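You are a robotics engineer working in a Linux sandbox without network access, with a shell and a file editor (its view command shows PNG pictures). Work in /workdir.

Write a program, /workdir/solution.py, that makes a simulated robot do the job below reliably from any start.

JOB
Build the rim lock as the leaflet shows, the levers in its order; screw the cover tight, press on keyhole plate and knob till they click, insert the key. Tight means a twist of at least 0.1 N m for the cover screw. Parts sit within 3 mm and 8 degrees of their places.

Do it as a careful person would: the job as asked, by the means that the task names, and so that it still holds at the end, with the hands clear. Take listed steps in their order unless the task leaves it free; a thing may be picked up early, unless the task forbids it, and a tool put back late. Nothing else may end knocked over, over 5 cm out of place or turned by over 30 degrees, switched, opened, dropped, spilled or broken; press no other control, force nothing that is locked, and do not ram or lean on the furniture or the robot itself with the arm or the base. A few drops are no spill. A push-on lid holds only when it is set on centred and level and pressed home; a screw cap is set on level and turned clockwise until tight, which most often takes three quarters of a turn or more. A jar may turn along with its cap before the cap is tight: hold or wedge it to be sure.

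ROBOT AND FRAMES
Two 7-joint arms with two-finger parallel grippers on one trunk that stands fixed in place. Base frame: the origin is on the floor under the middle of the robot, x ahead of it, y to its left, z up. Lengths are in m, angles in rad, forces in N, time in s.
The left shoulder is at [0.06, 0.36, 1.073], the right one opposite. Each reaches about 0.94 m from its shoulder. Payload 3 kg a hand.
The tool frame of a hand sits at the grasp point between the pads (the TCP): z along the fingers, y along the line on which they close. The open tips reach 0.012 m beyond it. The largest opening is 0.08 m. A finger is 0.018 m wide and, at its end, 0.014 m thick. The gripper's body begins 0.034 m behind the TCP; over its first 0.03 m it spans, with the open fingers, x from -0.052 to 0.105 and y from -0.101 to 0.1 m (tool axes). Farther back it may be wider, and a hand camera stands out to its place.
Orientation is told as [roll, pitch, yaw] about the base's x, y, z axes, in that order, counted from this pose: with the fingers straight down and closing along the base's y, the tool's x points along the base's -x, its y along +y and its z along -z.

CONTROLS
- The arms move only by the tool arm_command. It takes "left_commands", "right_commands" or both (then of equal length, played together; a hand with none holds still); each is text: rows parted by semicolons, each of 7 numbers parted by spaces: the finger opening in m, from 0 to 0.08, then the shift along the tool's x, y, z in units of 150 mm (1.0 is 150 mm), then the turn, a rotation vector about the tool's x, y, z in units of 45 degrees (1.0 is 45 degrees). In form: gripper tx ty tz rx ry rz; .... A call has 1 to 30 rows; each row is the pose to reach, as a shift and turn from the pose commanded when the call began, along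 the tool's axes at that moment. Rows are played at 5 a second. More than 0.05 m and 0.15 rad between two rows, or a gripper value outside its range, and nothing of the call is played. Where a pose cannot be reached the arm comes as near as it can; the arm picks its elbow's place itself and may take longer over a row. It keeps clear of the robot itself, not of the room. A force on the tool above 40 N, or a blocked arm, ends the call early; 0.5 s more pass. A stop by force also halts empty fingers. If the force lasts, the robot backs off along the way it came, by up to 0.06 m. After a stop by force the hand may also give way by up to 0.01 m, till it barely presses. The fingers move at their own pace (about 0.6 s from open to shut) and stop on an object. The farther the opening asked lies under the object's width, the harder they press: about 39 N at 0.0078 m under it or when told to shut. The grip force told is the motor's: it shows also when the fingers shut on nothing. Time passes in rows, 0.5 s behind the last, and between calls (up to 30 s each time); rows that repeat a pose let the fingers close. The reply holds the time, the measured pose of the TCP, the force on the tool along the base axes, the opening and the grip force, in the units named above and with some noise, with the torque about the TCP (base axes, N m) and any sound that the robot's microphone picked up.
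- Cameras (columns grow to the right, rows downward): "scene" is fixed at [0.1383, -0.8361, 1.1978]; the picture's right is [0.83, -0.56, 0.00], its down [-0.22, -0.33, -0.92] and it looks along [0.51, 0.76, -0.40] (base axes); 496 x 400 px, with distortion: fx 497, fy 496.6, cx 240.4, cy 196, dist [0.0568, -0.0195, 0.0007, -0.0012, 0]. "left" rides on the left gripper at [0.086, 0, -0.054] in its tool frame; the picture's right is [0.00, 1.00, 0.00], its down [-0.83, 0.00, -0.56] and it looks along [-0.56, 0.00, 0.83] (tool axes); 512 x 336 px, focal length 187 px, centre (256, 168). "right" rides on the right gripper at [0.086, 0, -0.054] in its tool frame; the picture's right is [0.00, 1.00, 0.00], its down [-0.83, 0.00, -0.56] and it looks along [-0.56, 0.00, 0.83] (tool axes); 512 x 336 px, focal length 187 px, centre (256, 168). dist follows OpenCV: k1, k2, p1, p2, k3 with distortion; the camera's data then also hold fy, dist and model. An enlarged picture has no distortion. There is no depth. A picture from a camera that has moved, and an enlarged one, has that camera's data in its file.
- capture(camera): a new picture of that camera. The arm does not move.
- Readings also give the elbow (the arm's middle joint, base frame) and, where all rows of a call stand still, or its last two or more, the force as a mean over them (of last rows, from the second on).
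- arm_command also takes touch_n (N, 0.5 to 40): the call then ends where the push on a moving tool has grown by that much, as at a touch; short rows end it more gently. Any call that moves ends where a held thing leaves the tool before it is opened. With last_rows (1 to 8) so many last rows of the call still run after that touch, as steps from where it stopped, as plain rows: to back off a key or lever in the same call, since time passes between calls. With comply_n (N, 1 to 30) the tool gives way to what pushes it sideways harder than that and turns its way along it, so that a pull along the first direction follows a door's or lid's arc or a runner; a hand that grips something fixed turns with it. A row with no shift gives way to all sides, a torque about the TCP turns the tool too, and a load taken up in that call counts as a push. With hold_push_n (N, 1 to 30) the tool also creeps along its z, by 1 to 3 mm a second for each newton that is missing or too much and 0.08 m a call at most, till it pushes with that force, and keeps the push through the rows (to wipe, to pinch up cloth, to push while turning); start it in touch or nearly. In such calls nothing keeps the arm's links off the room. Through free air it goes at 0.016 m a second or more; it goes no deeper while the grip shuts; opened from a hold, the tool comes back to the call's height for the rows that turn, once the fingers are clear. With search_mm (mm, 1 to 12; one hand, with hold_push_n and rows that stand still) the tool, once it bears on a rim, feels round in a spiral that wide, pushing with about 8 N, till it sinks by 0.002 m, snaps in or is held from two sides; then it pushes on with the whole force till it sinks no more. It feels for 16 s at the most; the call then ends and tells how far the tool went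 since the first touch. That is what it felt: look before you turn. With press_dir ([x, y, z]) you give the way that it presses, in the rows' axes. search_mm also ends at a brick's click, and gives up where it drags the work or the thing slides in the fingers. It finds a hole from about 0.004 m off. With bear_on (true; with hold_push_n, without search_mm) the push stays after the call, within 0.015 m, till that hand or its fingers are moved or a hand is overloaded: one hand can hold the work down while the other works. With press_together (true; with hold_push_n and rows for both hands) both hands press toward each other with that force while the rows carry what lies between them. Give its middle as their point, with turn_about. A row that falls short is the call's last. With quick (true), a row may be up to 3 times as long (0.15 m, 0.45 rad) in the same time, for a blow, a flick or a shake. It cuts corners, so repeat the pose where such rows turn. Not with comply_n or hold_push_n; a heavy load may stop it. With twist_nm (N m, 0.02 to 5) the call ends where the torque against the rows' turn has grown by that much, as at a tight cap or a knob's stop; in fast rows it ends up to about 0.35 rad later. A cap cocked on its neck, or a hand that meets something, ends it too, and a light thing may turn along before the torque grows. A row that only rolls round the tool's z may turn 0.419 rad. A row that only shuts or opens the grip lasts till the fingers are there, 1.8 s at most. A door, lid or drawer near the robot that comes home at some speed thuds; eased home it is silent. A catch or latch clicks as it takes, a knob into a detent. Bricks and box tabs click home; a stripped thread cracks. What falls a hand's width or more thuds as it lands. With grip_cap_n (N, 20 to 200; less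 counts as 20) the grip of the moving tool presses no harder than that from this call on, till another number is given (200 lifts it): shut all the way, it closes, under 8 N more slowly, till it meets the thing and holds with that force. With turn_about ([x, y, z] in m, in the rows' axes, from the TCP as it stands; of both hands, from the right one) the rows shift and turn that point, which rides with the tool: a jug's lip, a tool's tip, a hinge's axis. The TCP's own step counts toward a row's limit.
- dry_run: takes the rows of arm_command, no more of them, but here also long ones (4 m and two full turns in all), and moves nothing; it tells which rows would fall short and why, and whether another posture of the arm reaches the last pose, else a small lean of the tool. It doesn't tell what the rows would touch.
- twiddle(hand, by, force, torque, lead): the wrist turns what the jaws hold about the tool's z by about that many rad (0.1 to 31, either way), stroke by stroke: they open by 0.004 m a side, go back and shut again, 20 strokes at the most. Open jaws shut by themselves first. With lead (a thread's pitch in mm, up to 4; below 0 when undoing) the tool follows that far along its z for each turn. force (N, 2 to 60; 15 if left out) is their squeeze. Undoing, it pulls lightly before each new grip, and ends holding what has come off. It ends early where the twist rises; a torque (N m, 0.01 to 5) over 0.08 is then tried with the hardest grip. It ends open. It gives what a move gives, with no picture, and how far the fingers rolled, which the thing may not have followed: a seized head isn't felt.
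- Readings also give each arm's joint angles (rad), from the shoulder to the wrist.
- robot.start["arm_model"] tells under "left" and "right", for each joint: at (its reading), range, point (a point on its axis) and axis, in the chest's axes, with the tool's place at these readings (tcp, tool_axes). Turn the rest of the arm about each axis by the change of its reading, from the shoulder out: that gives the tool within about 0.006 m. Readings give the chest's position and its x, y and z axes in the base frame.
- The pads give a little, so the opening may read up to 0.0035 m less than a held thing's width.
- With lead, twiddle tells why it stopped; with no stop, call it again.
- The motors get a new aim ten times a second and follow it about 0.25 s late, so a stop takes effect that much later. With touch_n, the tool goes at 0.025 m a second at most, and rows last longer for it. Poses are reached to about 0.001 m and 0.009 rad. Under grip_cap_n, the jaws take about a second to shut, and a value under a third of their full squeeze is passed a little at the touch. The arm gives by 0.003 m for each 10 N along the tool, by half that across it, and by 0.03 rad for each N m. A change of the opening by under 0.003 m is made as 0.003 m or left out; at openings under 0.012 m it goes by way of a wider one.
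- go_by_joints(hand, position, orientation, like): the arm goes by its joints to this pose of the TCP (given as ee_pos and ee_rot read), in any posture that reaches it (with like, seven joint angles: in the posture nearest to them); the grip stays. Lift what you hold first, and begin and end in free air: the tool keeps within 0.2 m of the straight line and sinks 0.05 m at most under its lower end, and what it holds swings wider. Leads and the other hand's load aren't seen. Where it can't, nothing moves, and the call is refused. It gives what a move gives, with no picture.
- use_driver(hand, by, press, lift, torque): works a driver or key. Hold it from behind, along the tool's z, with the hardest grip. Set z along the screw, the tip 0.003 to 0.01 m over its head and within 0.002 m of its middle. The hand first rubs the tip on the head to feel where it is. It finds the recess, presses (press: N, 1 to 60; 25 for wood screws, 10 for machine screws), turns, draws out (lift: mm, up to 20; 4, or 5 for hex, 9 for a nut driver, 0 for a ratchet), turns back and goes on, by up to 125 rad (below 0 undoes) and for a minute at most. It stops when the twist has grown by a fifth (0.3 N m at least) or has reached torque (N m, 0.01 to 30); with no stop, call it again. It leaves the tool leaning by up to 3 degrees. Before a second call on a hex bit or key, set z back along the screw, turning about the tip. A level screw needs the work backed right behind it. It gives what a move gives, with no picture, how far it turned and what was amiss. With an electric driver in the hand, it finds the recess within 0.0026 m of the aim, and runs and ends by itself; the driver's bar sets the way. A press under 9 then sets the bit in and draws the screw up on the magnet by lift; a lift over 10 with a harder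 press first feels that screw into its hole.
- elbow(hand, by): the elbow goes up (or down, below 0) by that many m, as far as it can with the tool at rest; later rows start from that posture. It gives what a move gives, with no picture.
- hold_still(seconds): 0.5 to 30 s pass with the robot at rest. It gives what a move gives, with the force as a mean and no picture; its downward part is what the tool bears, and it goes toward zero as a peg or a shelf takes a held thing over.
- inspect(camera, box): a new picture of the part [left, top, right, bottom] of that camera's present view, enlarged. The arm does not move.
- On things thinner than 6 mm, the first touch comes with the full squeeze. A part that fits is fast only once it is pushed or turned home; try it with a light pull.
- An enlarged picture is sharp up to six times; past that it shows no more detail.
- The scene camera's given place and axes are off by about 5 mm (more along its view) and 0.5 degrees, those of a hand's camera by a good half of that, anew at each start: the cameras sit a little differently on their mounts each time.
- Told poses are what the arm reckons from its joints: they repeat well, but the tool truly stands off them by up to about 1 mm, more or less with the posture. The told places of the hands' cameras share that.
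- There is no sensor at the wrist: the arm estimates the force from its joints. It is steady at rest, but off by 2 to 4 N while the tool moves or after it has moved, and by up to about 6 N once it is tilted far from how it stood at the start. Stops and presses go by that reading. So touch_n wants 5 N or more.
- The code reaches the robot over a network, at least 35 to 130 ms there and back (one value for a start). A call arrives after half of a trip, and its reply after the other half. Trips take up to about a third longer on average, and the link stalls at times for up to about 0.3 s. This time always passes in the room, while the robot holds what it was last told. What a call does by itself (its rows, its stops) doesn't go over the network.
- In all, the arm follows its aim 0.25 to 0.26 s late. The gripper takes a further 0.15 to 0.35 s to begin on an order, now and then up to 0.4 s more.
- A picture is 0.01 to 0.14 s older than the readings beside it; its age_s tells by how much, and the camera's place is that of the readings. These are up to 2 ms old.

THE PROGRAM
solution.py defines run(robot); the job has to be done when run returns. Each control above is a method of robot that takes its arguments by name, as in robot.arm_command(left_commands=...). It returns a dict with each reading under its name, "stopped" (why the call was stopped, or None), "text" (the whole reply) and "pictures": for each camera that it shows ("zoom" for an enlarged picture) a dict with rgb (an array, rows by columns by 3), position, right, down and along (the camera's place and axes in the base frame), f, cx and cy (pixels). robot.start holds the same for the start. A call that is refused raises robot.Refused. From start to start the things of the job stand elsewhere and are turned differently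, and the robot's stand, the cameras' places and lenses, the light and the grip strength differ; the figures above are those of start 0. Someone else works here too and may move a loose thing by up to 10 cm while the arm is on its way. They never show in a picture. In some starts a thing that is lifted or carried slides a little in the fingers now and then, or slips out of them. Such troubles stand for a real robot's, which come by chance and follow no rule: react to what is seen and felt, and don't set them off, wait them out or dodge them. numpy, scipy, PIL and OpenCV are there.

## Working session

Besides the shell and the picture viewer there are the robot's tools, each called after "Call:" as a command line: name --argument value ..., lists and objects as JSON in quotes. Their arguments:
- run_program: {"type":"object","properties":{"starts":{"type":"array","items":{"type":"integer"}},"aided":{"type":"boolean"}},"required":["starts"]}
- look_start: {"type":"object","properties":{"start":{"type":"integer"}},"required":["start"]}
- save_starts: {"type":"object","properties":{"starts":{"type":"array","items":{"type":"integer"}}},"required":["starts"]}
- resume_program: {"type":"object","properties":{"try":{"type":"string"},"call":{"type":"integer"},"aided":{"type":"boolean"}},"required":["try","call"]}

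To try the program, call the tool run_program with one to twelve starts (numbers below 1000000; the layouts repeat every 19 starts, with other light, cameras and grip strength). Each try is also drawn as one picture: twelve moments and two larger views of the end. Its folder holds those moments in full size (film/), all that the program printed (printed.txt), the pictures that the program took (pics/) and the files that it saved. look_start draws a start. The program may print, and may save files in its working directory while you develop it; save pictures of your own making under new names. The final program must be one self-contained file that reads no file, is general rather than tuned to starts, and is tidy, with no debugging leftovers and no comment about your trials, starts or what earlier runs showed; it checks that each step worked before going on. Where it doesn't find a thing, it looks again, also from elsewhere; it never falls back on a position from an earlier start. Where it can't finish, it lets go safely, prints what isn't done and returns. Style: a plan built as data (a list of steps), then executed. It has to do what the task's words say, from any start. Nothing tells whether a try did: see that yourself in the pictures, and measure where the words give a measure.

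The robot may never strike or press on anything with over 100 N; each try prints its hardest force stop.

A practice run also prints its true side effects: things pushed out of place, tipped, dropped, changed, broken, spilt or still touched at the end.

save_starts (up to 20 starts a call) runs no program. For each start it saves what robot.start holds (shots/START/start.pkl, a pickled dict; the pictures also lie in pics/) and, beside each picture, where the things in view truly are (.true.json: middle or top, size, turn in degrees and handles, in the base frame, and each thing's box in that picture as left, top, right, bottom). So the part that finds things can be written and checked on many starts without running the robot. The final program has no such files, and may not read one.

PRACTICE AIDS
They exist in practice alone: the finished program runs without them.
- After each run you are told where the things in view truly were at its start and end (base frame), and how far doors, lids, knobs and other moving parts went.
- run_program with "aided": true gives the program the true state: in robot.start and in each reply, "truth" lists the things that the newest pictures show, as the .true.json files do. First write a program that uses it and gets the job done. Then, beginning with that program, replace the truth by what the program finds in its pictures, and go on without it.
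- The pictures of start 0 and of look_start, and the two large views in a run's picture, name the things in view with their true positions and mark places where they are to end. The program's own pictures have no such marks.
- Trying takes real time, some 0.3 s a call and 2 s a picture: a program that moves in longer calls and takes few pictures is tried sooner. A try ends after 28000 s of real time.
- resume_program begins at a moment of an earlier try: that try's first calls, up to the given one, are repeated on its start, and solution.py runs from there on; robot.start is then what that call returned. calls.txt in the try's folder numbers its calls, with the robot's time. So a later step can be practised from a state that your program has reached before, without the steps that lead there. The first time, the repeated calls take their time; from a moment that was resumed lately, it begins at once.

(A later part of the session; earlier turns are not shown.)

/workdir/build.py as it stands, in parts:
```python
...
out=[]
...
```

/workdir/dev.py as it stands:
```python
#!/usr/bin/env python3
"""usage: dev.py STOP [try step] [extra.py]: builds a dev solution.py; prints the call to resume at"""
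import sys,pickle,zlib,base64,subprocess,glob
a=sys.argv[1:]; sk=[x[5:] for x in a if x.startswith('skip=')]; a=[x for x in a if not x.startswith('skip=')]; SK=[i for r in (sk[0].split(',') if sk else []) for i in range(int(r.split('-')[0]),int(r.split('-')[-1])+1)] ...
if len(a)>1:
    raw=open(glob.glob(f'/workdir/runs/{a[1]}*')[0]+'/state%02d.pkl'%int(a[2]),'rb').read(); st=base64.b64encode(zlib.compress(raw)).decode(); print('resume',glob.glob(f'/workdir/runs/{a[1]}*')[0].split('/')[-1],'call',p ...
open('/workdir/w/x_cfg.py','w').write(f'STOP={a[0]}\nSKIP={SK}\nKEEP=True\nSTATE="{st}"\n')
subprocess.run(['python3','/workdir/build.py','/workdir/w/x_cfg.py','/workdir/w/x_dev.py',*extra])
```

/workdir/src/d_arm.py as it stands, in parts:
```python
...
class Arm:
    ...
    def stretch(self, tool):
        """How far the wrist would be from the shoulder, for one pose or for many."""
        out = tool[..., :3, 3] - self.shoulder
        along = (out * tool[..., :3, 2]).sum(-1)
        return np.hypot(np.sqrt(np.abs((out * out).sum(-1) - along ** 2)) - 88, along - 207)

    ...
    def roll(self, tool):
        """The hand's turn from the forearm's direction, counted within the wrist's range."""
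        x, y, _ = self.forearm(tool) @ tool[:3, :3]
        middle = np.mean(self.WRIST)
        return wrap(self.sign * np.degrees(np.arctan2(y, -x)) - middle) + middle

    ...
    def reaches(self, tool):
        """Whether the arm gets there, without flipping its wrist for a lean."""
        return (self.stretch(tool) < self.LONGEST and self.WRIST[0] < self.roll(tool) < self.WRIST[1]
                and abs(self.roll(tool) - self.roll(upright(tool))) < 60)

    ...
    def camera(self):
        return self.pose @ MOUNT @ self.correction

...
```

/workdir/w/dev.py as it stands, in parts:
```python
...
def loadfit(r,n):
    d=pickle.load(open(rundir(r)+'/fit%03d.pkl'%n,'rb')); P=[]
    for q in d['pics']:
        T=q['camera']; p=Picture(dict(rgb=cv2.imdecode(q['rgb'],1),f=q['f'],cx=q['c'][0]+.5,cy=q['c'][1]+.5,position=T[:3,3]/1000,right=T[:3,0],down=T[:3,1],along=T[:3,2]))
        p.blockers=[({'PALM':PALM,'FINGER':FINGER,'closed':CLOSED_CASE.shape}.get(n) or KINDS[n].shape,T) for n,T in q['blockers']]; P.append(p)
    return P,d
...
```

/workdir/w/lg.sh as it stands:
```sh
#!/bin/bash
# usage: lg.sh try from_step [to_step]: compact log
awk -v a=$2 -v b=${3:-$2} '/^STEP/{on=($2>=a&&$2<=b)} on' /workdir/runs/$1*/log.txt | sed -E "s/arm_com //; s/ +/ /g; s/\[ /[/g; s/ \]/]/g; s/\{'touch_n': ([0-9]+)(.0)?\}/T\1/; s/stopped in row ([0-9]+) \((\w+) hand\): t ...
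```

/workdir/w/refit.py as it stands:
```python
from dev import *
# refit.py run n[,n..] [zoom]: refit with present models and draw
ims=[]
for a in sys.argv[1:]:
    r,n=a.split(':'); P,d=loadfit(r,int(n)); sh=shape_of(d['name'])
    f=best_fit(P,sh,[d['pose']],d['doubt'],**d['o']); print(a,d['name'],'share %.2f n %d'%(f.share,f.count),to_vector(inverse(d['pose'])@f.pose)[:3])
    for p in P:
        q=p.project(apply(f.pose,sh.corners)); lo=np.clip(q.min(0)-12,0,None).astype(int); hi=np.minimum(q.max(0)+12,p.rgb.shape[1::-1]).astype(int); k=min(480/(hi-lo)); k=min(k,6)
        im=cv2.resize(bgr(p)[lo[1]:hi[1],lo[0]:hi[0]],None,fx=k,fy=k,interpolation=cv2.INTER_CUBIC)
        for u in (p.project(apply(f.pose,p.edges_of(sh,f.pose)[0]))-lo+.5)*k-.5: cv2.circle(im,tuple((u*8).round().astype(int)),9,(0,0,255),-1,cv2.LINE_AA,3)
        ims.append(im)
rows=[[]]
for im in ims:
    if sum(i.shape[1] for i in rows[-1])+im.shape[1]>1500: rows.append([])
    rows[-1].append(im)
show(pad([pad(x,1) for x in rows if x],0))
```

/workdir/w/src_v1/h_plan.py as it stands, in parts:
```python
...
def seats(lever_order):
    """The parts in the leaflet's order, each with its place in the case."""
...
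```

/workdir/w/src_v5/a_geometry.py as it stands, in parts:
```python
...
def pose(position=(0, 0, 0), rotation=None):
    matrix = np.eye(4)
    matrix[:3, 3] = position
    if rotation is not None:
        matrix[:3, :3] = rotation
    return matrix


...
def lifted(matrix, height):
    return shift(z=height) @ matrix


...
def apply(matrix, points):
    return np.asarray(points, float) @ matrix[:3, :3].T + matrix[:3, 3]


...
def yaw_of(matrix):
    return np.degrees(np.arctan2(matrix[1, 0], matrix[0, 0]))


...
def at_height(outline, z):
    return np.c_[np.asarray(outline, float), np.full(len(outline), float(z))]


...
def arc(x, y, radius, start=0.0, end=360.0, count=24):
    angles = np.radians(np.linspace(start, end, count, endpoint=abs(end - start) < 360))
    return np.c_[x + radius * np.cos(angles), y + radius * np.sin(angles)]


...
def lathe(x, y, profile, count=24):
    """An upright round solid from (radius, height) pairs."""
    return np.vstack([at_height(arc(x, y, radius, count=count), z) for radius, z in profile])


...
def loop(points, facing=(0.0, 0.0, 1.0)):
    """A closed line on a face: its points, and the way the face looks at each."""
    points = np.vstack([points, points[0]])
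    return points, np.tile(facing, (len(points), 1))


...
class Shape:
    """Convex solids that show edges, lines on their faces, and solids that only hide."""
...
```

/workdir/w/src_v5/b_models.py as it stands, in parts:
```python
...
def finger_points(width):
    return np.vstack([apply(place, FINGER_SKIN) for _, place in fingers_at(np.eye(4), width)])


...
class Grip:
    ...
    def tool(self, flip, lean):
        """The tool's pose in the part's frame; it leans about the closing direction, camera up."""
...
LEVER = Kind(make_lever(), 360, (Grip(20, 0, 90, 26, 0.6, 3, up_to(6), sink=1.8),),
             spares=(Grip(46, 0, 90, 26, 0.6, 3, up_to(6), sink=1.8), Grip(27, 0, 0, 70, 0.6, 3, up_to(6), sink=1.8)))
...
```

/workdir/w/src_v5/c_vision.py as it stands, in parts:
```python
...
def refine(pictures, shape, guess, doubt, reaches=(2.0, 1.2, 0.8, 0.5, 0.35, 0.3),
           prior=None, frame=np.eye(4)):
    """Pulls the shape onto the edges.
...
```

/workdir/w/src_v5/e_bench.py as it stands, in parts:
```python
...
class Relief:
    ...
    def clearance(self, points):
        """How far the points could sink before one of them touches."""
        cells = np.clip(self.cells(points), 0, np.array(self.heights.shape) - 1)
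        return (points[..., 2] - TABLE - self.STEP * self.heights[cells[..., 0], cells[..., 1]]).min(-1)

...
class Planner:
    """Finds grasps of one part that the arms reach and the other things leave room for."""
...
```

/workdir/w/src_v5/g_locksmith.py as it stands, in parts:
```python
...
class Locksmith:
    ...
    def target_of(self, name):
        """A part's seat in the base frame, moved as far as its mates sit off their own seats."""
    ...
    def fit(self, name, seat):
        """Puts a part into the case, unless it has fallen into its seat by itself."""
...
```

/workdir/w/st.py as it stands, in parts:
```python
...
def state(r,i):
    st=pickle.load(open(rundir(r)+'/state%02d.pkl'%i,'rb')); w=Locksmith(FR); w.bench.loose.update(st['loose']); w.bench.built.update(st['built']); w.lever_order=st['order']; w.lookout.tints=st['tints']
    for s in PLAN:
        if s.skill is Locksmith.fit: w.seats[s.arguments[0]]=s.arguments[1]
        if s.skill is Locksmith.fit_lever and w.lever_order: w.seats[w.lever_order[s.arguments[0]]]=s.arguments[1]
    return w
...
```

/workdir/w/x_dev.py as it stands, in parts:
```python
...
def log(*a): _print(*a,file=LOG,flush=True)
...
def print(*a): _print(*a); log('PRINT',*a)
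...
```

```bash
cd /workdir/w; cat > t_46.py <<'E'
from st import *
for r in ['032_start%d'%i for i in range(36,48)]:
    try: w=state(r,10)
    except Exception as e: print(r,e); continue
    name=w.lever_order[0]; P=Planner(w.bench,name); T=w.target_of(name); out=[]
    for g in LEVER.grips:
      for flip in (0,180):
        row=[]
        for lean in g.leans:
            t=T@g.tool(flip,lean)
            row.append('%d:%s%.1f/%.1f'%(lean,'' if w.right.reaches(t) and w.right.reaches(lifted(t,60)) else 'X%.0f/%.0f '%(w.right.stretch(t),w.right.roll(t)),P.reliefs[0.].clearance(apply(t,finger_points(26))),P.reliefs[0.].clearance(apply(t,finger_points(28.4)))))
        out.append(' '.join(row))
    print(r[-2:],' || '.join(out))
    if r[-2:] in('46','47'): print({k:(np.round(v[:3,3]-w.seats[k].pose[:3,3],1),round(yaw_of(v),1)) for k,v in w.bench.built.items()})
E
python3 t_46.py
```

```text
36 -6:X654/-117 3.5/3.5 -3:X650/-115 3.5/3.5 0:X645/-113 3.4/3.4 3:X641/-110 3.4/3.4 6:X638/-107 3.4/3.4 || -6:3.4/3.4 -3:3.4/3.4 0:3.4/3.4 3:3.5/3.5 6:3.5/3.5
37 -6:X666/-119 3.2/3.2 -3:X662/-117 3.2/3.2 0:X657/-115 3.1/3.1 3:X653/-113 3.1/3.1 6:X649/-110 3.1/3.1 || -6:3.1/3.1 -3:3.1/3.1 0:3.1/3.1 3:3.2/3.2 6:3.2/3.2
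38 -6:3.0/3.0 -3:3.0/3.0 0:3.0/3.0 3:3.0/3.0 6:3.0/3.0 || -6:3.0/3.0 -3:3.0/3.0 0:3.0/3.0 3:3.0/3.0 6:3.0/3.0
39 -6:X668/-126 3.1/3.1 -3:X662/-124 3.1/3.1 0:X656/-122 3.1/3.1 3:X651/-120 3.2/3.2 6:X646/-117 3.2/3.2 || -6:3.2/3.2 -3:3.2/3.2 0:3.1/3.1 3:3.1/3.1 6:3.1/3.1
40 -6:3.4/3.4 -3:3.4/3.4 0:3.4/3.4 3:3.5/3.5 6:3.5/3.5 || -6:3.5/3.5 -3:3.5/3.5 0:3.4/3.4 3:3.4/3.4 6:3.4/3.4
41 -6:X666/-123 3.4/3.4 -3:X660/-121 3.4/3.4 0:X655/-119 3.4/3.4 3:X650/-116 3.4/3.4 6:X645/-114 3.4/3.4 || -6:3.4/3.4 -3:3.4/3.4 0:3.4/3.4 3:3.4/3.4 6:3.4/3.4
42 -6:X675/-114 3.1/3.1 -3:X671/-112 3.1/3.1 0:X668/-110 3.1/3.1 3:X664/-108 3.2/3.2 6:X661/-105 3.2/3.2 || -6:3.2/3.2 -3:3.2/3.2 0:3.1/3.1 3:3.1/3.1 6:3.1/3.1
43 -6:X667/-119 3.2/3.2 -3:X663/-117 3.2/3.2 0:X658/-115 3.2/3.2 3:X654/-112 3.3/3.3 6:X650/-110 3.3/3.3 || -6:3.3/3.3 -3:3.3/3.3 0:3.2/3.2 3:3.2/3.2 6:3.2/3.2
44 -6:X675/-127 3.3/3.3 -3:X669/-125 3.3/3.3 0:X663/-123 3.3/3.3 3:X657/-121 3.4/3.4 6:X652/-119 3.4/3.4 || -6:3.4/3.4 -3:3.4/3.4 0:3.3/3.3 3:3.3/3.3 6:3.3/3.3
45 -6:X656/-116 3.2/3.2 -3:X652/-114 3.2/3.2 0:X648/-112 3.2/3.2 3:X645/-109 3.3/3.3 6:X641/-106 3.3/3.3 || -6:3.3/3.3 -3:3.3/3.3 0:3.2/3.2 3:3.2/3.2 6:3.2/3.2
46 -6:X662/-115 3.6/-8.8 -3:X658/-113 3.6/-8.8 0:X654/-111 3.6/-8.8 3:X651/-109 3.6/-8.0 6:X647/-106 3.6/-7.1 || -6:3.6/-7.1 -3:3.6/-8.0 0:3.6/-8.8 3:3.6/-8.8 6:3.6/-8.8
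{'follower': (array([ 0.4, -0.3,  0. ]), np.float64(0.6)), 'latch': (array([-0.7, -0.5,  0. ]), np.float64(0.3)), 'snib': (array([-0.5,  0.2,  0. ]), np.float64(0.3)), 'spring': (array([ 0.2, -0.6,  0. ]), np.float64(-179.8)), 'bolt': (array([-0.5, -0.6,  0. ]), np.float64(0.0)), 'link': (array([-1.3, -1.5,  0. ]), np.float64(0.4))}
47 -6:X662/-120 3.4/3.4 -3:X657/-118 3.4/3.4 0:X652/-116 3.4/3.4 3:X647/-114 3.4/3.4 6:X643/-111 3.4/3.4 || -6:3.4/3.4 -3:3.4/3.4 0:3.4/3.4 3:3.4/3.4 6:3.4/3.4
{'follower': (array([0.1, 0.6, 0. ]), np.float64(0.5)), 'latch': (array([0.2, 0.2, 0. ]), np.float64(0.2)), 'snib': (array([0.2, 0.4, 0. ]), np.float64(-0.2)), 'spring': (array([-0.3,  0.5,  0. ]), np.float64(179.7)), 'bolt': (array([0.9, 0. , 0. ]), np.float64(-0.2)), 'link': (array([1. , 0.4, 0. ]), np.float64(-0.4))}
```

```bash
cd /workdir; grep -h "out of reach" runs/03[0-3]_start*/log.txt | sed -E 's/.*(left|right) hand out of reach[^(]*\(row [0-9]+: /\1 /; s/short by.*//' | sort | uniq -c; grep -n -B6 -m1 "out of reach" runs/032_start39/log.txt | cut -c1-330 | sed -E "s/ (left|right)_mean force: \[[^]]*\]( \|)?//g"; for f in runs/03[0-3]_start*/log.txt; do grep -m1 "out of reach" $f | sed -E "s/ (left|right)_mean force: \[[^]]*\]( \|)?//g; s/ +/ /g; s/stops so far[^|]*//; s/approached as far as the arm can//" | cut -c1-250 | sed "s|^|${f:5:11}|"; done
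```

```text
      2 left the arm would meet the other arm; 
     15 right joint 7 at its end (1 is at the shoulder); 
     16 right the arm would meet the other arm; 
1173-  #776 arm_com r rows=5  p=[ 697.8 -108.4  813.1] w=17.5 F=[-1.   0.8 -2.9] t=1390 stops so far: 1, the hardest at 40 N
1174-  #777 arm_com l rows=18  p=[542.9  72.6 848.8] w=79.8 F=[-0.9  1.3  0.2] t=1396 stops so far: 1, the hardest at 40 N
1175-  fit560 view_lock closed p=[745.42 -63.89 743.13] yaw -98.4 tilt 0.2 share 0.77 n 265 d0=[-0.56 -0.7   0.26] [ 0.17  0.24 -0.8 ]
1176-  fit561 view_lock closed p=[744.06 -64.21 741.61] yaw -98.7 tilt 0.1 share 0.61 n 402 d0=[ 0.52 -1.31 -1.51] [-0.12 -0.12 -0.23]
1177-  fit562 measure_screw screw p=[ 697.38 -108.93  761.99] yaw -98.4 tilt 1.1 share 0.82 n 185 d0=[ 0.07  0.28 -0.36] [ 0.55  0.65 -0.  ]
1178-  #782 arm_com l rows=17  p=[577.8 428.6 928.4] w=79.8 F=[0.7 0.  1. ] t=1402 stops so far: 1, the hardest at 40 N
1179:  #783 arm_com r rows=20  p=[ 697.  -109.3  812.7] w=17.5 F=[-1.1 -0.7 -1.4] t=1403 right hand out of reach, approached as far as the arm can: row 3 (row 3: joint 7 at its end (1 is at the shoulder); short by 0.0 m and 0.087 rad) | stops so far: 1, the hardest at 40 N
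030_start21 #780 arm_com l rows=20 p=[ 569.2 -107.9 1079.7] w=80.0 F=[-0.4 0.9 -2. ] t=1837 left hand out of reach, : row 18 (row 18: the arm would meet the other arm; short by 0.006 m and 0.017 rad) | 
031_start27 #625 arm_com r rows=20 p=[ 715.5 -144. 812.7] w=17.0 F=[ 0.2 0.3 -0.5] t=988 right hand out of reach, : row 4 (row 4: the arm would meet the other arm; short by 0.0 m and 0.052 rad) | 
031_start33 #1031 arm_com r rows=20 p=[615.3 185.4 849.9] w=29.4 F=[ 0.1 -0.7 -0.3] t=3352 right hand out of reach, : row 16 (row 16: the arm would meet the other arm; short by 0.013 m and 0.07 rad)
032_start37 #708 arm_com l rows=18 p=[554.8 78.8 931.3] w=79.7 F=[-0.4 0.1 0.5] t=1376 left hand out of reach, : row 13 (row 13: the arm would meet the other arm; short by 0.024 m and 0.052 rad) | 
032_start39 #783 arm_com r rows=20 p=[ 697. -109.3 812.7] w=17.5 F=[-1.1 -0.7 -1.4] t=1403 right hand out of reach, : row 3 (row 3: joint 7 at its end (1 is at the shoulder); short by 0.0 m and 0.087 rad) | 
```

```bash
cd /workdir; cat src/a_geometry.py | sed -n 1,120p; cat build.py
```

```text
import re
from collections import Counter
from dataclasses import dataclass, field, replace
from functools import lru_cache
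from itertools import chain, islice, permutations, product

import cv2
import numpy as np
from scipy.spatial import ConvexHull
from scipy.spatial.transform import Rotation

# ----------------------------------------------------------------------------
# Poses (4 x 4 matrices; lengths in mm, angles in degrees unless named otherwise)
# ----------------------------------------------------------------------------


def pose(position=(0, 0, 0), rotation=None):
    matrix = np.eye(4)
    matrix[:3, 3] = position
    if rotation is not None:
        matrix[:3, :3] = rotation
    return matrix


def shift(x=0.0, y=0.0, z=0.0):
    return pose((x, y, z))


def turn(axis, degrees):
    return pose(rotation=Rotation.from_euler(axis, degrees, degrees=True).as_matrix())


def flat(x, y, z, yaw=0.0):
    return shift(x, y, z) @ turn("z", yaw)


def lifted(matrix, height):
    return shift(z=height) @ matrix


def inverse(matrix):
    return np.linalg.inv(matrix)


def apply(matrix, points):
    return np.asarray(points, float) @ matrix[:3, :3].T + matrix[:3, 3]


def from_vector(vector):
    """The pose of a shift (mm) and a rotation vector (rad)."""
    return pose(vector[:3], Rotation.from_rotvec(vector[3:]).as_matrix())


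def to_vector(matrix):
    return np.r_[matrix[:3, 3], Rotation.from_matrix(matrix[:3, :3]).as_rotvec()]


def yaw_of(matrix):
    return np.degrees(np.arctan2(matrix[1, 0], matrix[0, 0]))


def tilt_of(matrix):
    return np.degrees(np.arccos(np.clip(matrix[2, 2], -1, 1)))


def is_toppled(matrix):
    return tilt_of(matrix) > 50


def apart(first, second):
    """The level distance between the origins of two poses."""
    return np.linalg.norm((first - second)[:2, 3])


def wrap(degrees, period=360.0):
    return (degrees + period / 2) % period - period / 2


def upright(tool):
    """The tool's pose with its lean taken out, so that it points straight down."""
    axis = np.cross(tool[:3, 2], (0, 0, -1))
    angle = np.arccos(np.clip(-tool[2, 2], -1, 1))
    return pose(tool[:3, 3], Rotation.from_rotvec(angle * unit(axis)).as_matrix() @ tool[:3, :3])


def unit(vectors):
    return vectors / np.maximum(np.linalg.norm(vectors, axis=-1, keepdims=True), 1e-9)


# ----------------------------------------------------------------------------
# Shapes: unions of convex solids, with lines drawn on their faces
# ----------------------------------------------------------------------------


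def at_height(outline, z):
    return np.c_[np.asarray(outline, float), np.full(len(outline), float(z))]


def rectangle(x0, x1, y0, y1):
    return np.array([(x0, y0), (x1, y0), (x1, y1), (x0, y1)], float)


def arc(x, y, radius, start=0.0, end=360.0, count=24):
    angles = np.radians(np.linspace(start, end, count, endpoint=abs(end - start) < 360))
    return np.c_[x + radius * np.cos(angles), y + radius * np.sin(angles)]


def prism(outline, z0, z1):
    return np.vstack([at_height(outline, z0), at_height(outline, z1)])


def box(x0, x1, y0, y1, z0, z1):
    return prism(rectangle(x0, x1, y0, y1), z0, z1)


def lathe(x, y, profile, count=24):
    """An upright round solid from (radius, height) pairs."""
    return np.vstack([at_height(arc(x, y, radius, count=count), z) for radius, z in profile])


#!/usr/bin/env python3
"""usage: build.py [extra dev files...]  -> solution.py"""
import sys,glob,re
out=[]
for f in sorted(glob.glob('/workdir/src/[a-z]_*.py'))+sys.argv[1:]:
    s=open(f).read()
    s=re.sub(r'^from [a-z]_\w+ import \*\n','',s,flags=re.M)
    out.append(s.strip('\n')+'\n')
open('/workdir/solution.py','w').write('\n\n'.join(out))
compile(open('/workdir/solution.py').read(),'solution.py','exec')
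print(sum(o.count('\n') for o in out),'lines')
```

```bash
cd /workdir; grep -h "twist_nm" runs/033_start36/log.txt | sed -E "s/ (left|right)_mean force: \[[^]]*\]( \|)?//g; s/ +/ /g" | sed -n 2p | cut -c1-400;  W=200 bash w/lg.sh 032_start37 5 5 | grep -v "view_lock\| spot " | head -50; echo ==== 44;  W=200 bash w/lg.sh 032_start44 18 18 | grep -v "view_lock\| spot " | head -34
```

```text
 #249 arm_com r rows=6 {'twist_nm': 0.1} p=[ 708.4 -150.4 782.4] w=9.4 F=[-2. -0.5 -0.2] t=362 stopped in row 3 (right hand): the torque grew by the amount asked; the commanded pose is now the measured one
STEP 5 fit the latch real 310 cpu 21 {'arm_command': 220, 'inspect': 41, 'capture': 4}
 #96 r r20 p=[674.9 -251.8 930.6] w=19.2 F=[-1. 0.7 -0.6] t=148 
 #97 r r15 p=[580.1 -429.6 930.8] w=19.2 F=[-0.1 -0.6 0.6] t=152
 #98 l r13 p=[923.2 251.8 851.] w=79.7 F=[-1.5 0.7 0.3] t=155
 #99 l r1 p=[923.2 251.8 851.] w=50.6 F=[-1.5 0.7 0.3] t=157
 #100 l r6 T12 p=[923.6 251.7 829.8] w=50.6 F=[0.1 0.3 0.6] t=158 
 fit14 check latch p=[948.34 316.56 739.78] yaw -110.3 tilt 0.2 share 0.90 n 285 d0=[0.63 -2.31 -0.18] [0.07 0.16 -0.04]
 #102 l r4 p=[921.7 251.9 773.6] w=50.6 F=[-0.3 0.5 2.] t=160 
 #103 l r9 T7 p=[922.2 251.6 763.2] w=50.6 F=[-0.3 0.7 0.9] t=163 TOUCH@9
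 #104 l r2 p=[921.6 251.9 789.4] w=50.6 F=[-0.4 0.9 0.3] t=164 
PRINT fit the latch: the fingers met something on their way to the latch
 #105 l r20 p=[845.9 228.1 967.5] w=50.6 F=[0. 0.2 1.6] t=168 
 #106 l r2 p=[845.8 228.1 967.4] w=50.6 F=[0. 0.1 1.6] t=170 
 #107 l r1 p=[846.1 228.6 967.8] w=79.7 F=[-0.3 -0.3 0.2] t=171
 #115 l r14 p=[854.1 310.1 967.2] w=79.7 F=[0.3 0.1 1.6] t=175 
 #121 l r10 p=[860.6 292.9 850.1] w=79.7 F=[-0.3 -0.2 -0.2] t=186 
 #123 l r16 p=[859.8 282.7 849.9] w=79.7 F=[-0.3 -0.3 0.2] t=190
 fit40 confirm latch p=[950.17 316.47 739.66] yaw -110.5 tilt 0.4 share 0.59 n 392 d0=[2.47 -2.25 -1.26] [-0.55 -0.92 -0.21]
 #125 l r17 p=[922.5 251.8 850.] w=79.7 F=[0.1 0. 1.] t=196 
 #126 l r1 p=[922.5 251.8 850.] w=50.6 F=[0.1 0. 1.] t=197
 #127 l r6 T12 p=[922.2 251.6 829.3] w=50.6 F=[-1.2 0.3 1.] t=199 
 fit41 check latch p=[949.37 316.6 739.82] yaw -110.6 tilt 0.2 share 0.84 n 265 d0=[0.15 -0.8 -0.27] [0.05 0.29 -0.15]
 #129 l r3 p=[921.8 251.8 773.1] w=50.6 F=[-0.9 0.7 -0.5] t=200 
 #130 l r9 T7 p=[922.4 251.9 763.8] w=50.6 F=[-0.9 -0.1 1.1] t=203 TOUCH@9
 #131 l r2 p=[921.9 252.1 789.2] w=50.6 F=[0.4 -0.4 0.1] t=204 
PRINT fit the latch: the fingers met something on their way to the latch
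 #132 l r18 p=[853.5 362.1 987.5] w=50.6 F=[0.1 0. 0.6] t=208 
 #133 l r1 p=[853.5 362.1 987.6] w=79.7 F=[0.1 -0.1 0.6] t=209
 #141 l r14 p=[832.7 261.5 987.8] w=79.7 F=[0.1 -0.5 -0.1] t=213
 #147 l r16 p=[860.6 292.6 849.8] w=79.7 F=[-0.2 -0.6 1.2] t=227 
 #149 l r16 p=[859.5 281.5 850.3] w=79.7 F=[-0.4 0.5 -0.2] t=231 
 fit67 confirm latch p=[951.02 316.2 740.78] yaw -110.6 tilt 0.5 share 0.58 n 389 d0=[-0.19 0.92 0.66] [1.16 0.69 -0.33]
 #151 l r17 p=[923. 251.6 849.7] w=79.7 F=[-1.5 0.6 -0.8] t=236 
 #152 l r1 p=[923. 251.6 849.6] w=50.6 F=[-1.5 0.6 -0.7] t=237
 #153 l r6 T12 p=[923. 251.9 828.9] w=50.6 F=[-0.2 -0.3 0.9] t=239 
 fit68 check latch p=[949.83 316.72 739.82] yaw -110.5 tilt 0.4 share 0.86 n 270 d0=[-0.06 -1.29 -0.71] [0.02 -0.07 0.09]
 #155 l r4 p=[922.8 251.6 772.8] w=50.6 F=[-1.8 0.6 0.] t=241 
 #156 l r9 T7 p=[923.6 252. 763.] w=50.6 F=[-0.1 0. 1.5] t=243 TOUCH@9
 #157 l r2 p=[922.6 251.5 789.5] w=50.6 F=[-1. 0.8 0.4] t=244 
PRINT fit the latch: the fingers met something on their way to the latch
 #158 l r20 p=[833.9 200.2 1007.1] w=50.6 F=[0.5 -0.1 0.3] t=249 
 #159 l r3 p=[833.7 200.2 1007.5] w=50.6 F=[0.5 -0.7 0.4] t=250 
 #160 l r1 p=[833.7 200.2 1007.5] w=79.7 F=[0.5 -0.8 0.5] t=251
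 #168 l r14 p=[819.4 323.9 1006.9] w=79.7 F=[-0.1 -1. 1.1] t=255 
 #174 l r11 p=[860.9 292.5 849.4] w=79.7 F=[-1.1 -0.1 0.4] t=268 
 #176 l r16 p=[859.9 282. 850.] w=79.7 F=[-0.1 -0.5 0.9] t=272 
 fit94 confirm latch p=[951.94 316.2 740.71] yaw -111.0 tilt 0.4 share 0.58 n 390 d0=[0.25 -0.38 0.58] [-0.33 0.57 0.2]
 #178 l r18 p=[923.7 252.1 850.3] w=79.7 F=[-1.1 0.1 0.4] t=278
 #179 l r1 p=[923.7 252.1 850.3] w=50.6 F=[-1. 0.1 0.5] t=279
 #180 l r6 T12 p=[923.6 251.5 829.3] w=50.6 F=[-0.8 0.6 0.6] t=280 
==== 44
STEP 18 fit the second screw real 3462 cpu 104 {'arm_command': 1634, 'inspect': 218, 'capture': 3, 'twiddle': 1467}
 #558 r r13 p=[612.1 -252. 850.9] w=16.1 F=[1.1 -0.1 -1.1] t=1197
 #559 r r1 p=[612.3 -252.1 850.8] w=30.1 F=[1.4 0.3 -1.1] t=1198
 #560 r r11 T12 p=[612.2 -252.4 802.9] w=30.1 F=[0.5 0.3 -0.3] t=1201 
 fit120 check screw p=[611.75 -252.21 748.75] yaw -90.4 tilt 0.1 share 0.72 n 68 d0=[-0.08 -0.17 -0.17] [-0.05 -0.04 0.]
 fit121 check screw p=[612.65 -251.85 747.48] yaw -90.4 tilt 1.4 share 0.92 n 83 d0=[-0.44 0.74 -1.45] [-1.35 0.41 0.]
 #562 r r20 p=[613.1 -251.9 803.3] w=30.1 F=[0.1 0.8 -0.5] t=1206 
 #563 r r5 p=[613.2 -252. 803.6] w=30.1 F=[1.4 -0.3 -1.5] t=1208
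 #564 r r2 T12 p=[613.1 -252. 802.3] w=30.1 F=[1. 0.6 -1.7] t=1209 
 fit122 check screw p=[609.86 -250.11 747.24] yaw -90.4 tilt 1.3 share 0.93 n 89 d0=[-1.73 -2.8 -0.31] [0.09 -0.04 -0.]
 #566 r r20 p=[610.9 -250.5 802.3] w=30.1 F=[-0.5 -0.1 -0.6] t=1214 
 #567 r r9 p=[610.2 -250.6 802.5] w=30.1 F=[0.2 0.3 -1.7] t=1216
 #568 r r2 T12 p=[610. -250.8 800.9] w=30.1 F=[-0.2 0.1 -2.8] t=1217 
 fit123 check screw p=[613.05 -253.04 747.2] yaw -90.4 tilt 1.3 share 0.82 n 77 d0=[2.91 3.21 0.04] [-0. -0.01 -0.]
PRINT fit the second screw: the second screw does not lie still
 #570 r r20 p=[612.3 -252.5 801.6] w=30.1 F=[0.7 -0.2 0.1] t=1223 
 #571 r r9 p=[613. -253.1 802.] w=30.1 F=[1.5 -1.8 -2.3] t=1225
 fit124 check screw p=[609.48 -250.06 746.98] yaw -90.4 tilt 1.2 share 0.96 n 94 d0=[-2.95 -3.58 -0.32] [0.09 -0.04 -0.]
 #573 r r20 p=[610.4 -251.4 801.5] w=30.1 F=[-0.2 0.6 -0.1] t=1230 
 #574 r r9 p=[609.9 -250.8 801.5] w=30.1 F=[0.6 0.2 -0.7] t=1233
 #575 r r2 T12 p=[609.9 -250.8 801.5] w=30.1 F=[0.5 0.2 -0.4] t=1234 
 fit125 check screw p=[613.16 -252.86 746.99] yaw -90.4 tilt 1.2 share 0.82 n 77 d0=[2.78 3.69 0.11] [0.02 0. 0.]
 #577 r r3 p=[613.5 -253.9 785.3] w=23.1 F=[0.6 -0.1 -1.] t=1235 
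 #578 r r10 T7 p=[614.4 -253.7 772.7] w=23.1 F=[0.1 -1. -0.6] t=1238 TOUCH@10
 #579 r r2 p=[614.6 -254.5 800.3] w=23.1 F=[0.3 -0.5 -0.7] t=1239 
PRINT fit the second screw: the fingers met something on their way to the second screw
 #580 l r18 p=[576.3 430.6 932.1] w=79.9 F=[-0.3 -0.5 -1.3] t=1243
 #581 r r11 p=[550. -211.5 955.5] w=23.1 F=[0.9 -0.2 -2.3] t=1246
 #582 r r1 p=[550.1 -211.5 955.5] w=79.9 F=[1. -0.2 -2.] t=1248
 #588 r r14 p=[544.9 -287.1 955.5] w=79.9 F=[-0.7 0.4 -1.2] t=1252 
 #594 r r15 p=[602.4 -248.7 849.4] w=79.9 F=[0. -0.9 0.1] t=1264 
 #596 r r16 p=[604.6 -260.4 849.8] w=79.9 F=[0.5 0.4 -1.1] t=1268
 fit176 confirm screw p=[611.83 -252.66 747.64] yaw -90.5 tilt 2.2 share 0.64 n 122 d0=[0.47 0.27 -0.76] [-2.42 0.41 -0.02]
 #598 r r14 p=[700.7 -124.5 849.7] w=79.9 F=[0.7 0.1 -0.3] t=1271
```

```bash
cd /workdir; W=200 bash w/lg.sh 032_start37 5 5 | grep -v "view_lock\| spot " | sed -n 51,90p; for s in 36 37 38 39 40 41 42 43 44 45 47; do grep -E "(check|in_hand) screw" runs/032_start$s/log.txt | grep -B1 in_hand | grep -v "^--" | sed -E 's/ +/ /g; s/\[ /[/g' | awk '/check/{z=$6; sh=$12; next} {print "'$s'",z,sh,$(NF-5),$(NF-4),$(NF-3)}' | head -2; done; python3 w/refit.py 032_start44:120 032_start44:121 032_start44:122 032_start44:123 032_start44:176
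```

```text
 fit95 check latch p=[950.74 316.41 739.74] yaw -110.9 tilt 0.5 share 0.90 n 285 d0=[0.24 -1.21 -0.57] [0.04 0.02 0.15]
 #182 l r4 p=[923.2 251.9 772.9] w=50.6 F=[-0.9 -0.1 -0.4] t=282 
 #183 l r9 T7 p=[923.9 252.1 763.7] w=50.6 F=[-1.4 0.1 2.9] t=285 TOUCH@8
 #184 l r2 p=[921.4 251.2 788.8] w=50.6 F=[0.2 -0.6 0.5] t=286 
PRINT fit the latch: the fingers met something on their way to the latch
 #185 l r19 p=[843.9 391.6 1027.4] w=50.6 F=[-0.3 -1. -0.1] t=290
 #186 l r1 p=[843.9 391.5 1027.3] w=79.7 F=[0.2 -0.3 -0.4] t=291
 #194 l r14 p=[792.7 254. 1027.7] w=79.7 F=[-0.7 -0.2 0.6] t=295 
 #200 l r17 p=[859.4 291.9 849.7] w=79.7 F=[-0.6 0.6 -0.7] t=318 
 #202 l r16 p=[859.1 280.7 850.2] w=79.7 F=[-0.9 -0.7 0.2] t=322 
 fit121 confirm latch p=[951.74 316.24 739.78] yaw -111.0 tilt 1.0 share 0.50 n 336 d0=[0.13 1.65 -0.54] [-0.26 -0.45 -1.05]
 #204 l r17 p=[921.8 251.4 850.3] w=79.7 F=[-0.7 0.1 -0.3] t=327
 #205 l r1 p=[921.8 251.4 850.2] w=50.6 F=[-0.6 0.1 -0.3] t=328
 #206 l r6 T12 p=[922.2 250.9 828.6] w=50.6 F=[-0.9 -0.1 1.2] t=330 
 fit122 check latch p=[950.44 316.63 739.92] yaw -111.3 tilt 1.0 share 0.65 n 201 d0=[0.1 -1.35 -0.25] [0.04 0.1 -0.29]
 fit123 check latch p=[951.17 316.69 739.58] yaw -110.8 tilt 0.4 share 0.89 n 280 d0=[-0.22 -0.68 -0.58] [1.29 0.6 0.17]
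 #208 l r3 p=[921.4 251. 773.8] w=50.6 F=[-0.5 -0.7 0.6] t=334 
 #209 l r9 T7 p=[921.9 251.3 762.1] w=50.6 F=[-1.8 -0.2 4.1] t=336 
 #210 l r1 p=[921.7 251.1 761.9] w=38.4 F=[-0.5 1.2 3.9] t=338
 TRUE bevelled latch [871. 284. 749.] -110.0 0
 #211 l r19 p=[852.1 256.9 761.9] w=38.2 F=[1.8 -0.6 5.] t=342 
 #212 l r1 p=[850.6 256.5 761.8] w=38.2 F=[-0.4 0.6 1.7] t=343 
 #213 l r1 p=[851.1 256.2 761.8] w=44.2 F=[-0.2 0.8 0.2] t=344
 #214 l r5 p=[851. 256.5 791.4] w=44.2 F=[-0.5 -0.5 0.1] t=346 
 #215 l r9 p=[856.6 254.1 792.3] w=44.2 F=[0.1 -0.4 0.4] t=349
 #216 l r1 p=[856.7 254. 792.4] w=51.1 F=[0.1 -0.3 0.4] t=350
 fit124 check latch p=[880.64 319.62 740.32] yaw -110.3 tilt 0.7 share 0.86 n 271 d0=[2.11 1.68 -0.45] [-0.03 -0.13 0.6]
 #218 l r3 p=[857.9 251.7 776.7] w=51.1 F=[-0.4 0.4 0.6] t=351 
 #219 l r9 T7 p=[857.8 251.8 762.] w=51.1 F=[-1.1 0.2 0.9] t=354 
 #220 l r1 p=[857.7 251.9 762.1] w=38.4 F=[-1. 0.1 1.7] t=355
 TRUE bevelled latch [609. 29. 776.] -90.0 1
 #221 l r14 p=[608.7 -3.1 789.1] w=38.4 F=[0. 0.3 -0.9] t=359
 TRUE bevelled latch [609. 29. 756.] -90.0 1
 #222 l r6 T12 p=[609. -2.8 768.9] w=38.4 F=[0.4 0.2 -0.2] t=360 
 TRUE bevelled latch [610. 29. 750.] -90.0 0
 #223 l r6 T7 p=[609.5 -3.1 762.1] w=38.4 F=[-0.4 -0.8 3.1] t=362 
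 #224 l r1 p=[609.3 -3.5 761.5] w=46.6 F=[-1. -0.4 4.7] t=363
 #225 l r5 p=[609.2 -2.7 790.1] w=46.6 F=[-1.4 0.2 0.3] t=365 
 #226 l r19 p=[578.6 428.6 929.7] w=46.6 F=[-0.8 0.1 -0.8] t=369
 #227 r r18 p=[610.2 -0.7 851.4] w=19.2 F=[0.3 0.5 0.6] t=374 
36 749.5 share -0.12 -0.17] [0.18
37 748.36] 0.84 0.73 0.28] [0.4
38 750.33] 0.79 -0.03 -0.31] [-0.72
39 748.76] 0.82 d0=[0.59 0.96 0.31]
40 748.74] 0.87 1.17 0.42] [1.1
40 748.57] 0.80 0.56 -0.26] [0.78
41 749.06] 0.81 -0.21 0.71] [0.23
42 746.43] 0.91 0.24 1.21] [0.99
43 748.74] 0.90 -0.37 0.37] [1.07
44 748.92] 0.81 0.42 0.29] [0.88
44 749.11] 0.72 d0=[0.61 -0.31 -0.13]
45 748.24] 0.75 1.4 0.9 ]
47 747.45] 0.93 d0=[-0.67 1.7 2.16]
47 747.29] 0.94 2.18 1.69] [0.9
032_start44:120 screw share 0.76 n 71 [-0.03  0.16 -0.18]
032_start44:121 screw share 0.93 n 76 [-0.23  0.65 -0.61]
032_start44:122 screw share 0.94 n 90 [-0.08 -0.14 -0.22]
032_start44:123 screw share 0.81 n 76 [ 0.01  0.04 -0.04]
032_start44:176 screw share 0.61 n 118 [ 0.01 -0.16  0.01]
```

View /workdir/w/v.png

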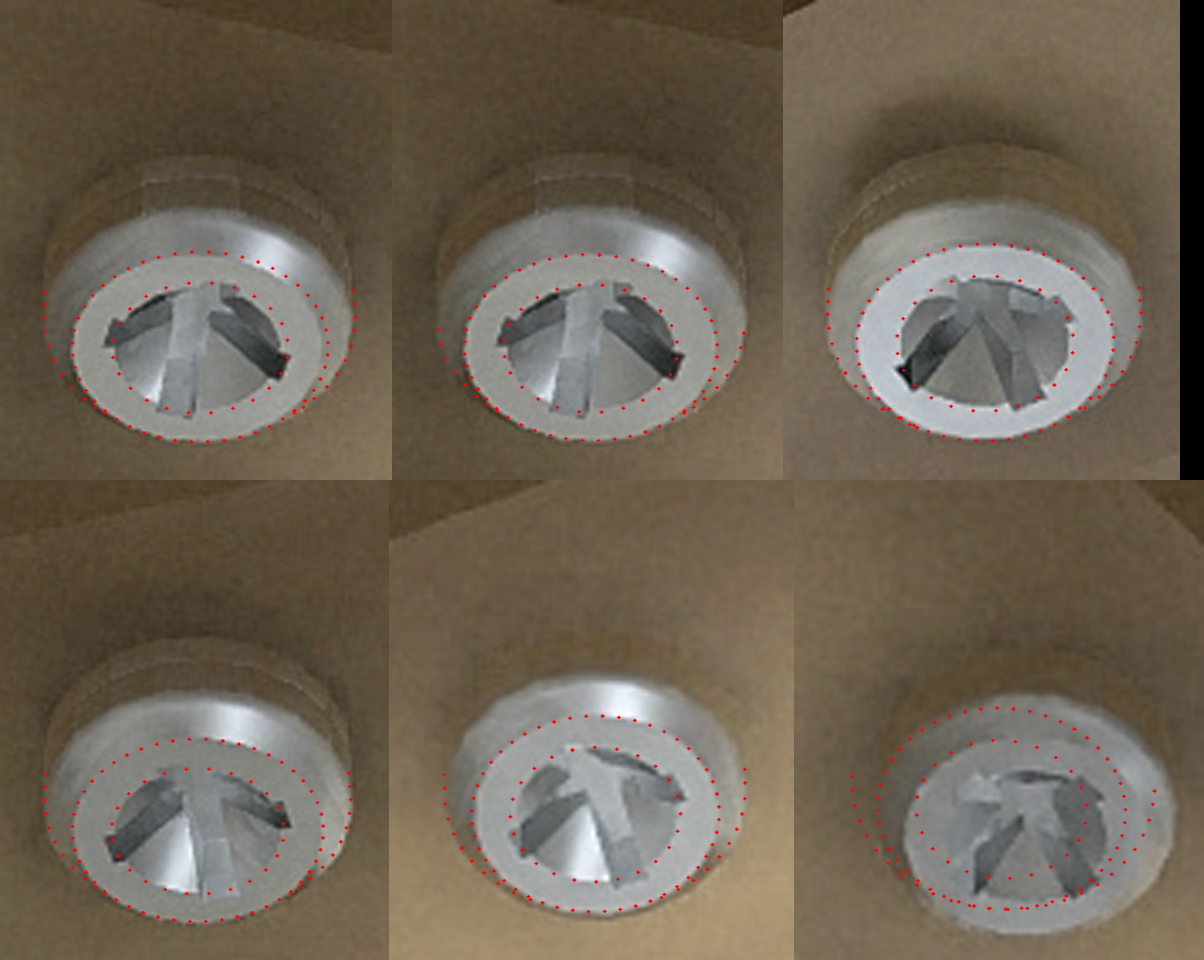

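```bash
cd /workdir/w; cat > t_scr.py <<'E'
from dev import *
import re,glob
items=[]
for s in (36,37,38,40,41,43,44,45,47):
    for l in open(f'/workdir/runs/032_start{s}/log.txt'):
        m=re.match(r'\s*fit(\d+) check screw',l)
        if m: items.append((f'032_start{s}',int(m[1]))); break
data=[loadfit(*i) for i in items]
def mk(R,r,q): return Shape([lathe(0,0,[(1.5,0),(2.95,1.5),(2.95,11)]),lathe(0,0,[(R,11),(R,13.7),(r,15)])],[loop(at_height(arc(0,0,q),15))],spacing=0.7)
for R,r,q in [(5.5,4.5,3.1),(5.5,4.4,3.1),(5.5,4.4,3.0),(5.45,4.4,3.0),(5.4,4.4,3.0),(5.45,4.35,2.95),(5.4,4.3,2.95),(5.5,4.4,2.9)]:
    sh=mk(R,r,q); out=[]
    for P,d in data:
        g=d['pose'].copy(); cam=P[0].camera[:3,3]; v=cam-apply(g,(0,0,15)); g=pose(v*(749-g[2,3])/v[2])@g
        f=refine(P,sh,g,[3,3,.05,.4,.4,.01],**{k:v for k,v in d['o'].items() if k=='frame'}); f2=refine(P,sh,f.pose,[3,3,10,.4,.4,.01]); f2=refine(P,sh,f2.pose,[3,3,10,.4,.4,.01])
        out.append((f.share,f2.pose[2,3]))
    o=np.array(out); print(R,r,q,'share',o[:,0].mean().round(3),'z',o[:,1].round(1),o[:,1].mean().round(2))
E
python3 t_scr.py
```

```text
5.5 4.5 3.1 share 0.787 z [747.3 746.1 746.3 746.5 746.6 746.4 746.4 745.9 746.3] 746.44
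5.5 4.4 3.1 share 0.895 z [749.2 748.1 748.4 748.5 748.6 748.4 748.4 748.  748.3] 748.43
5.5 4.4 3.0 share 0.85 z [749.2 748.  748.3 748.4 748.5 748.4 748.4 747.9 748.3] 748.38
5.45 4.4 3.0 share 0.844 z [749.5 748.1 748.5 748.6 748.7 748.6 748.5 748.1 748.6] 748.61
5.4 4.4 3.0 share 0.847 z [749.8 748.3 748.7 748.9 748.9 748.8 748.7 748.3 748.8] 748.8
5.45 4.35 2.95 share 0.849 z [750.2 749.  749.3 749.4 749.5 749.4 749.4 748.8 749.3] 749.36
5.4 4.3 2.95 share 0.839 z [751.  749.7 750.2 750.3 750.3 750.3 750.3 749.6 750.2] 750.2
5.5 4.4 2.9 share 0.845 z [749.4 748.2 748.5 748.6 748.8 748.6 748.6 748.1 748.5] 748.59
```

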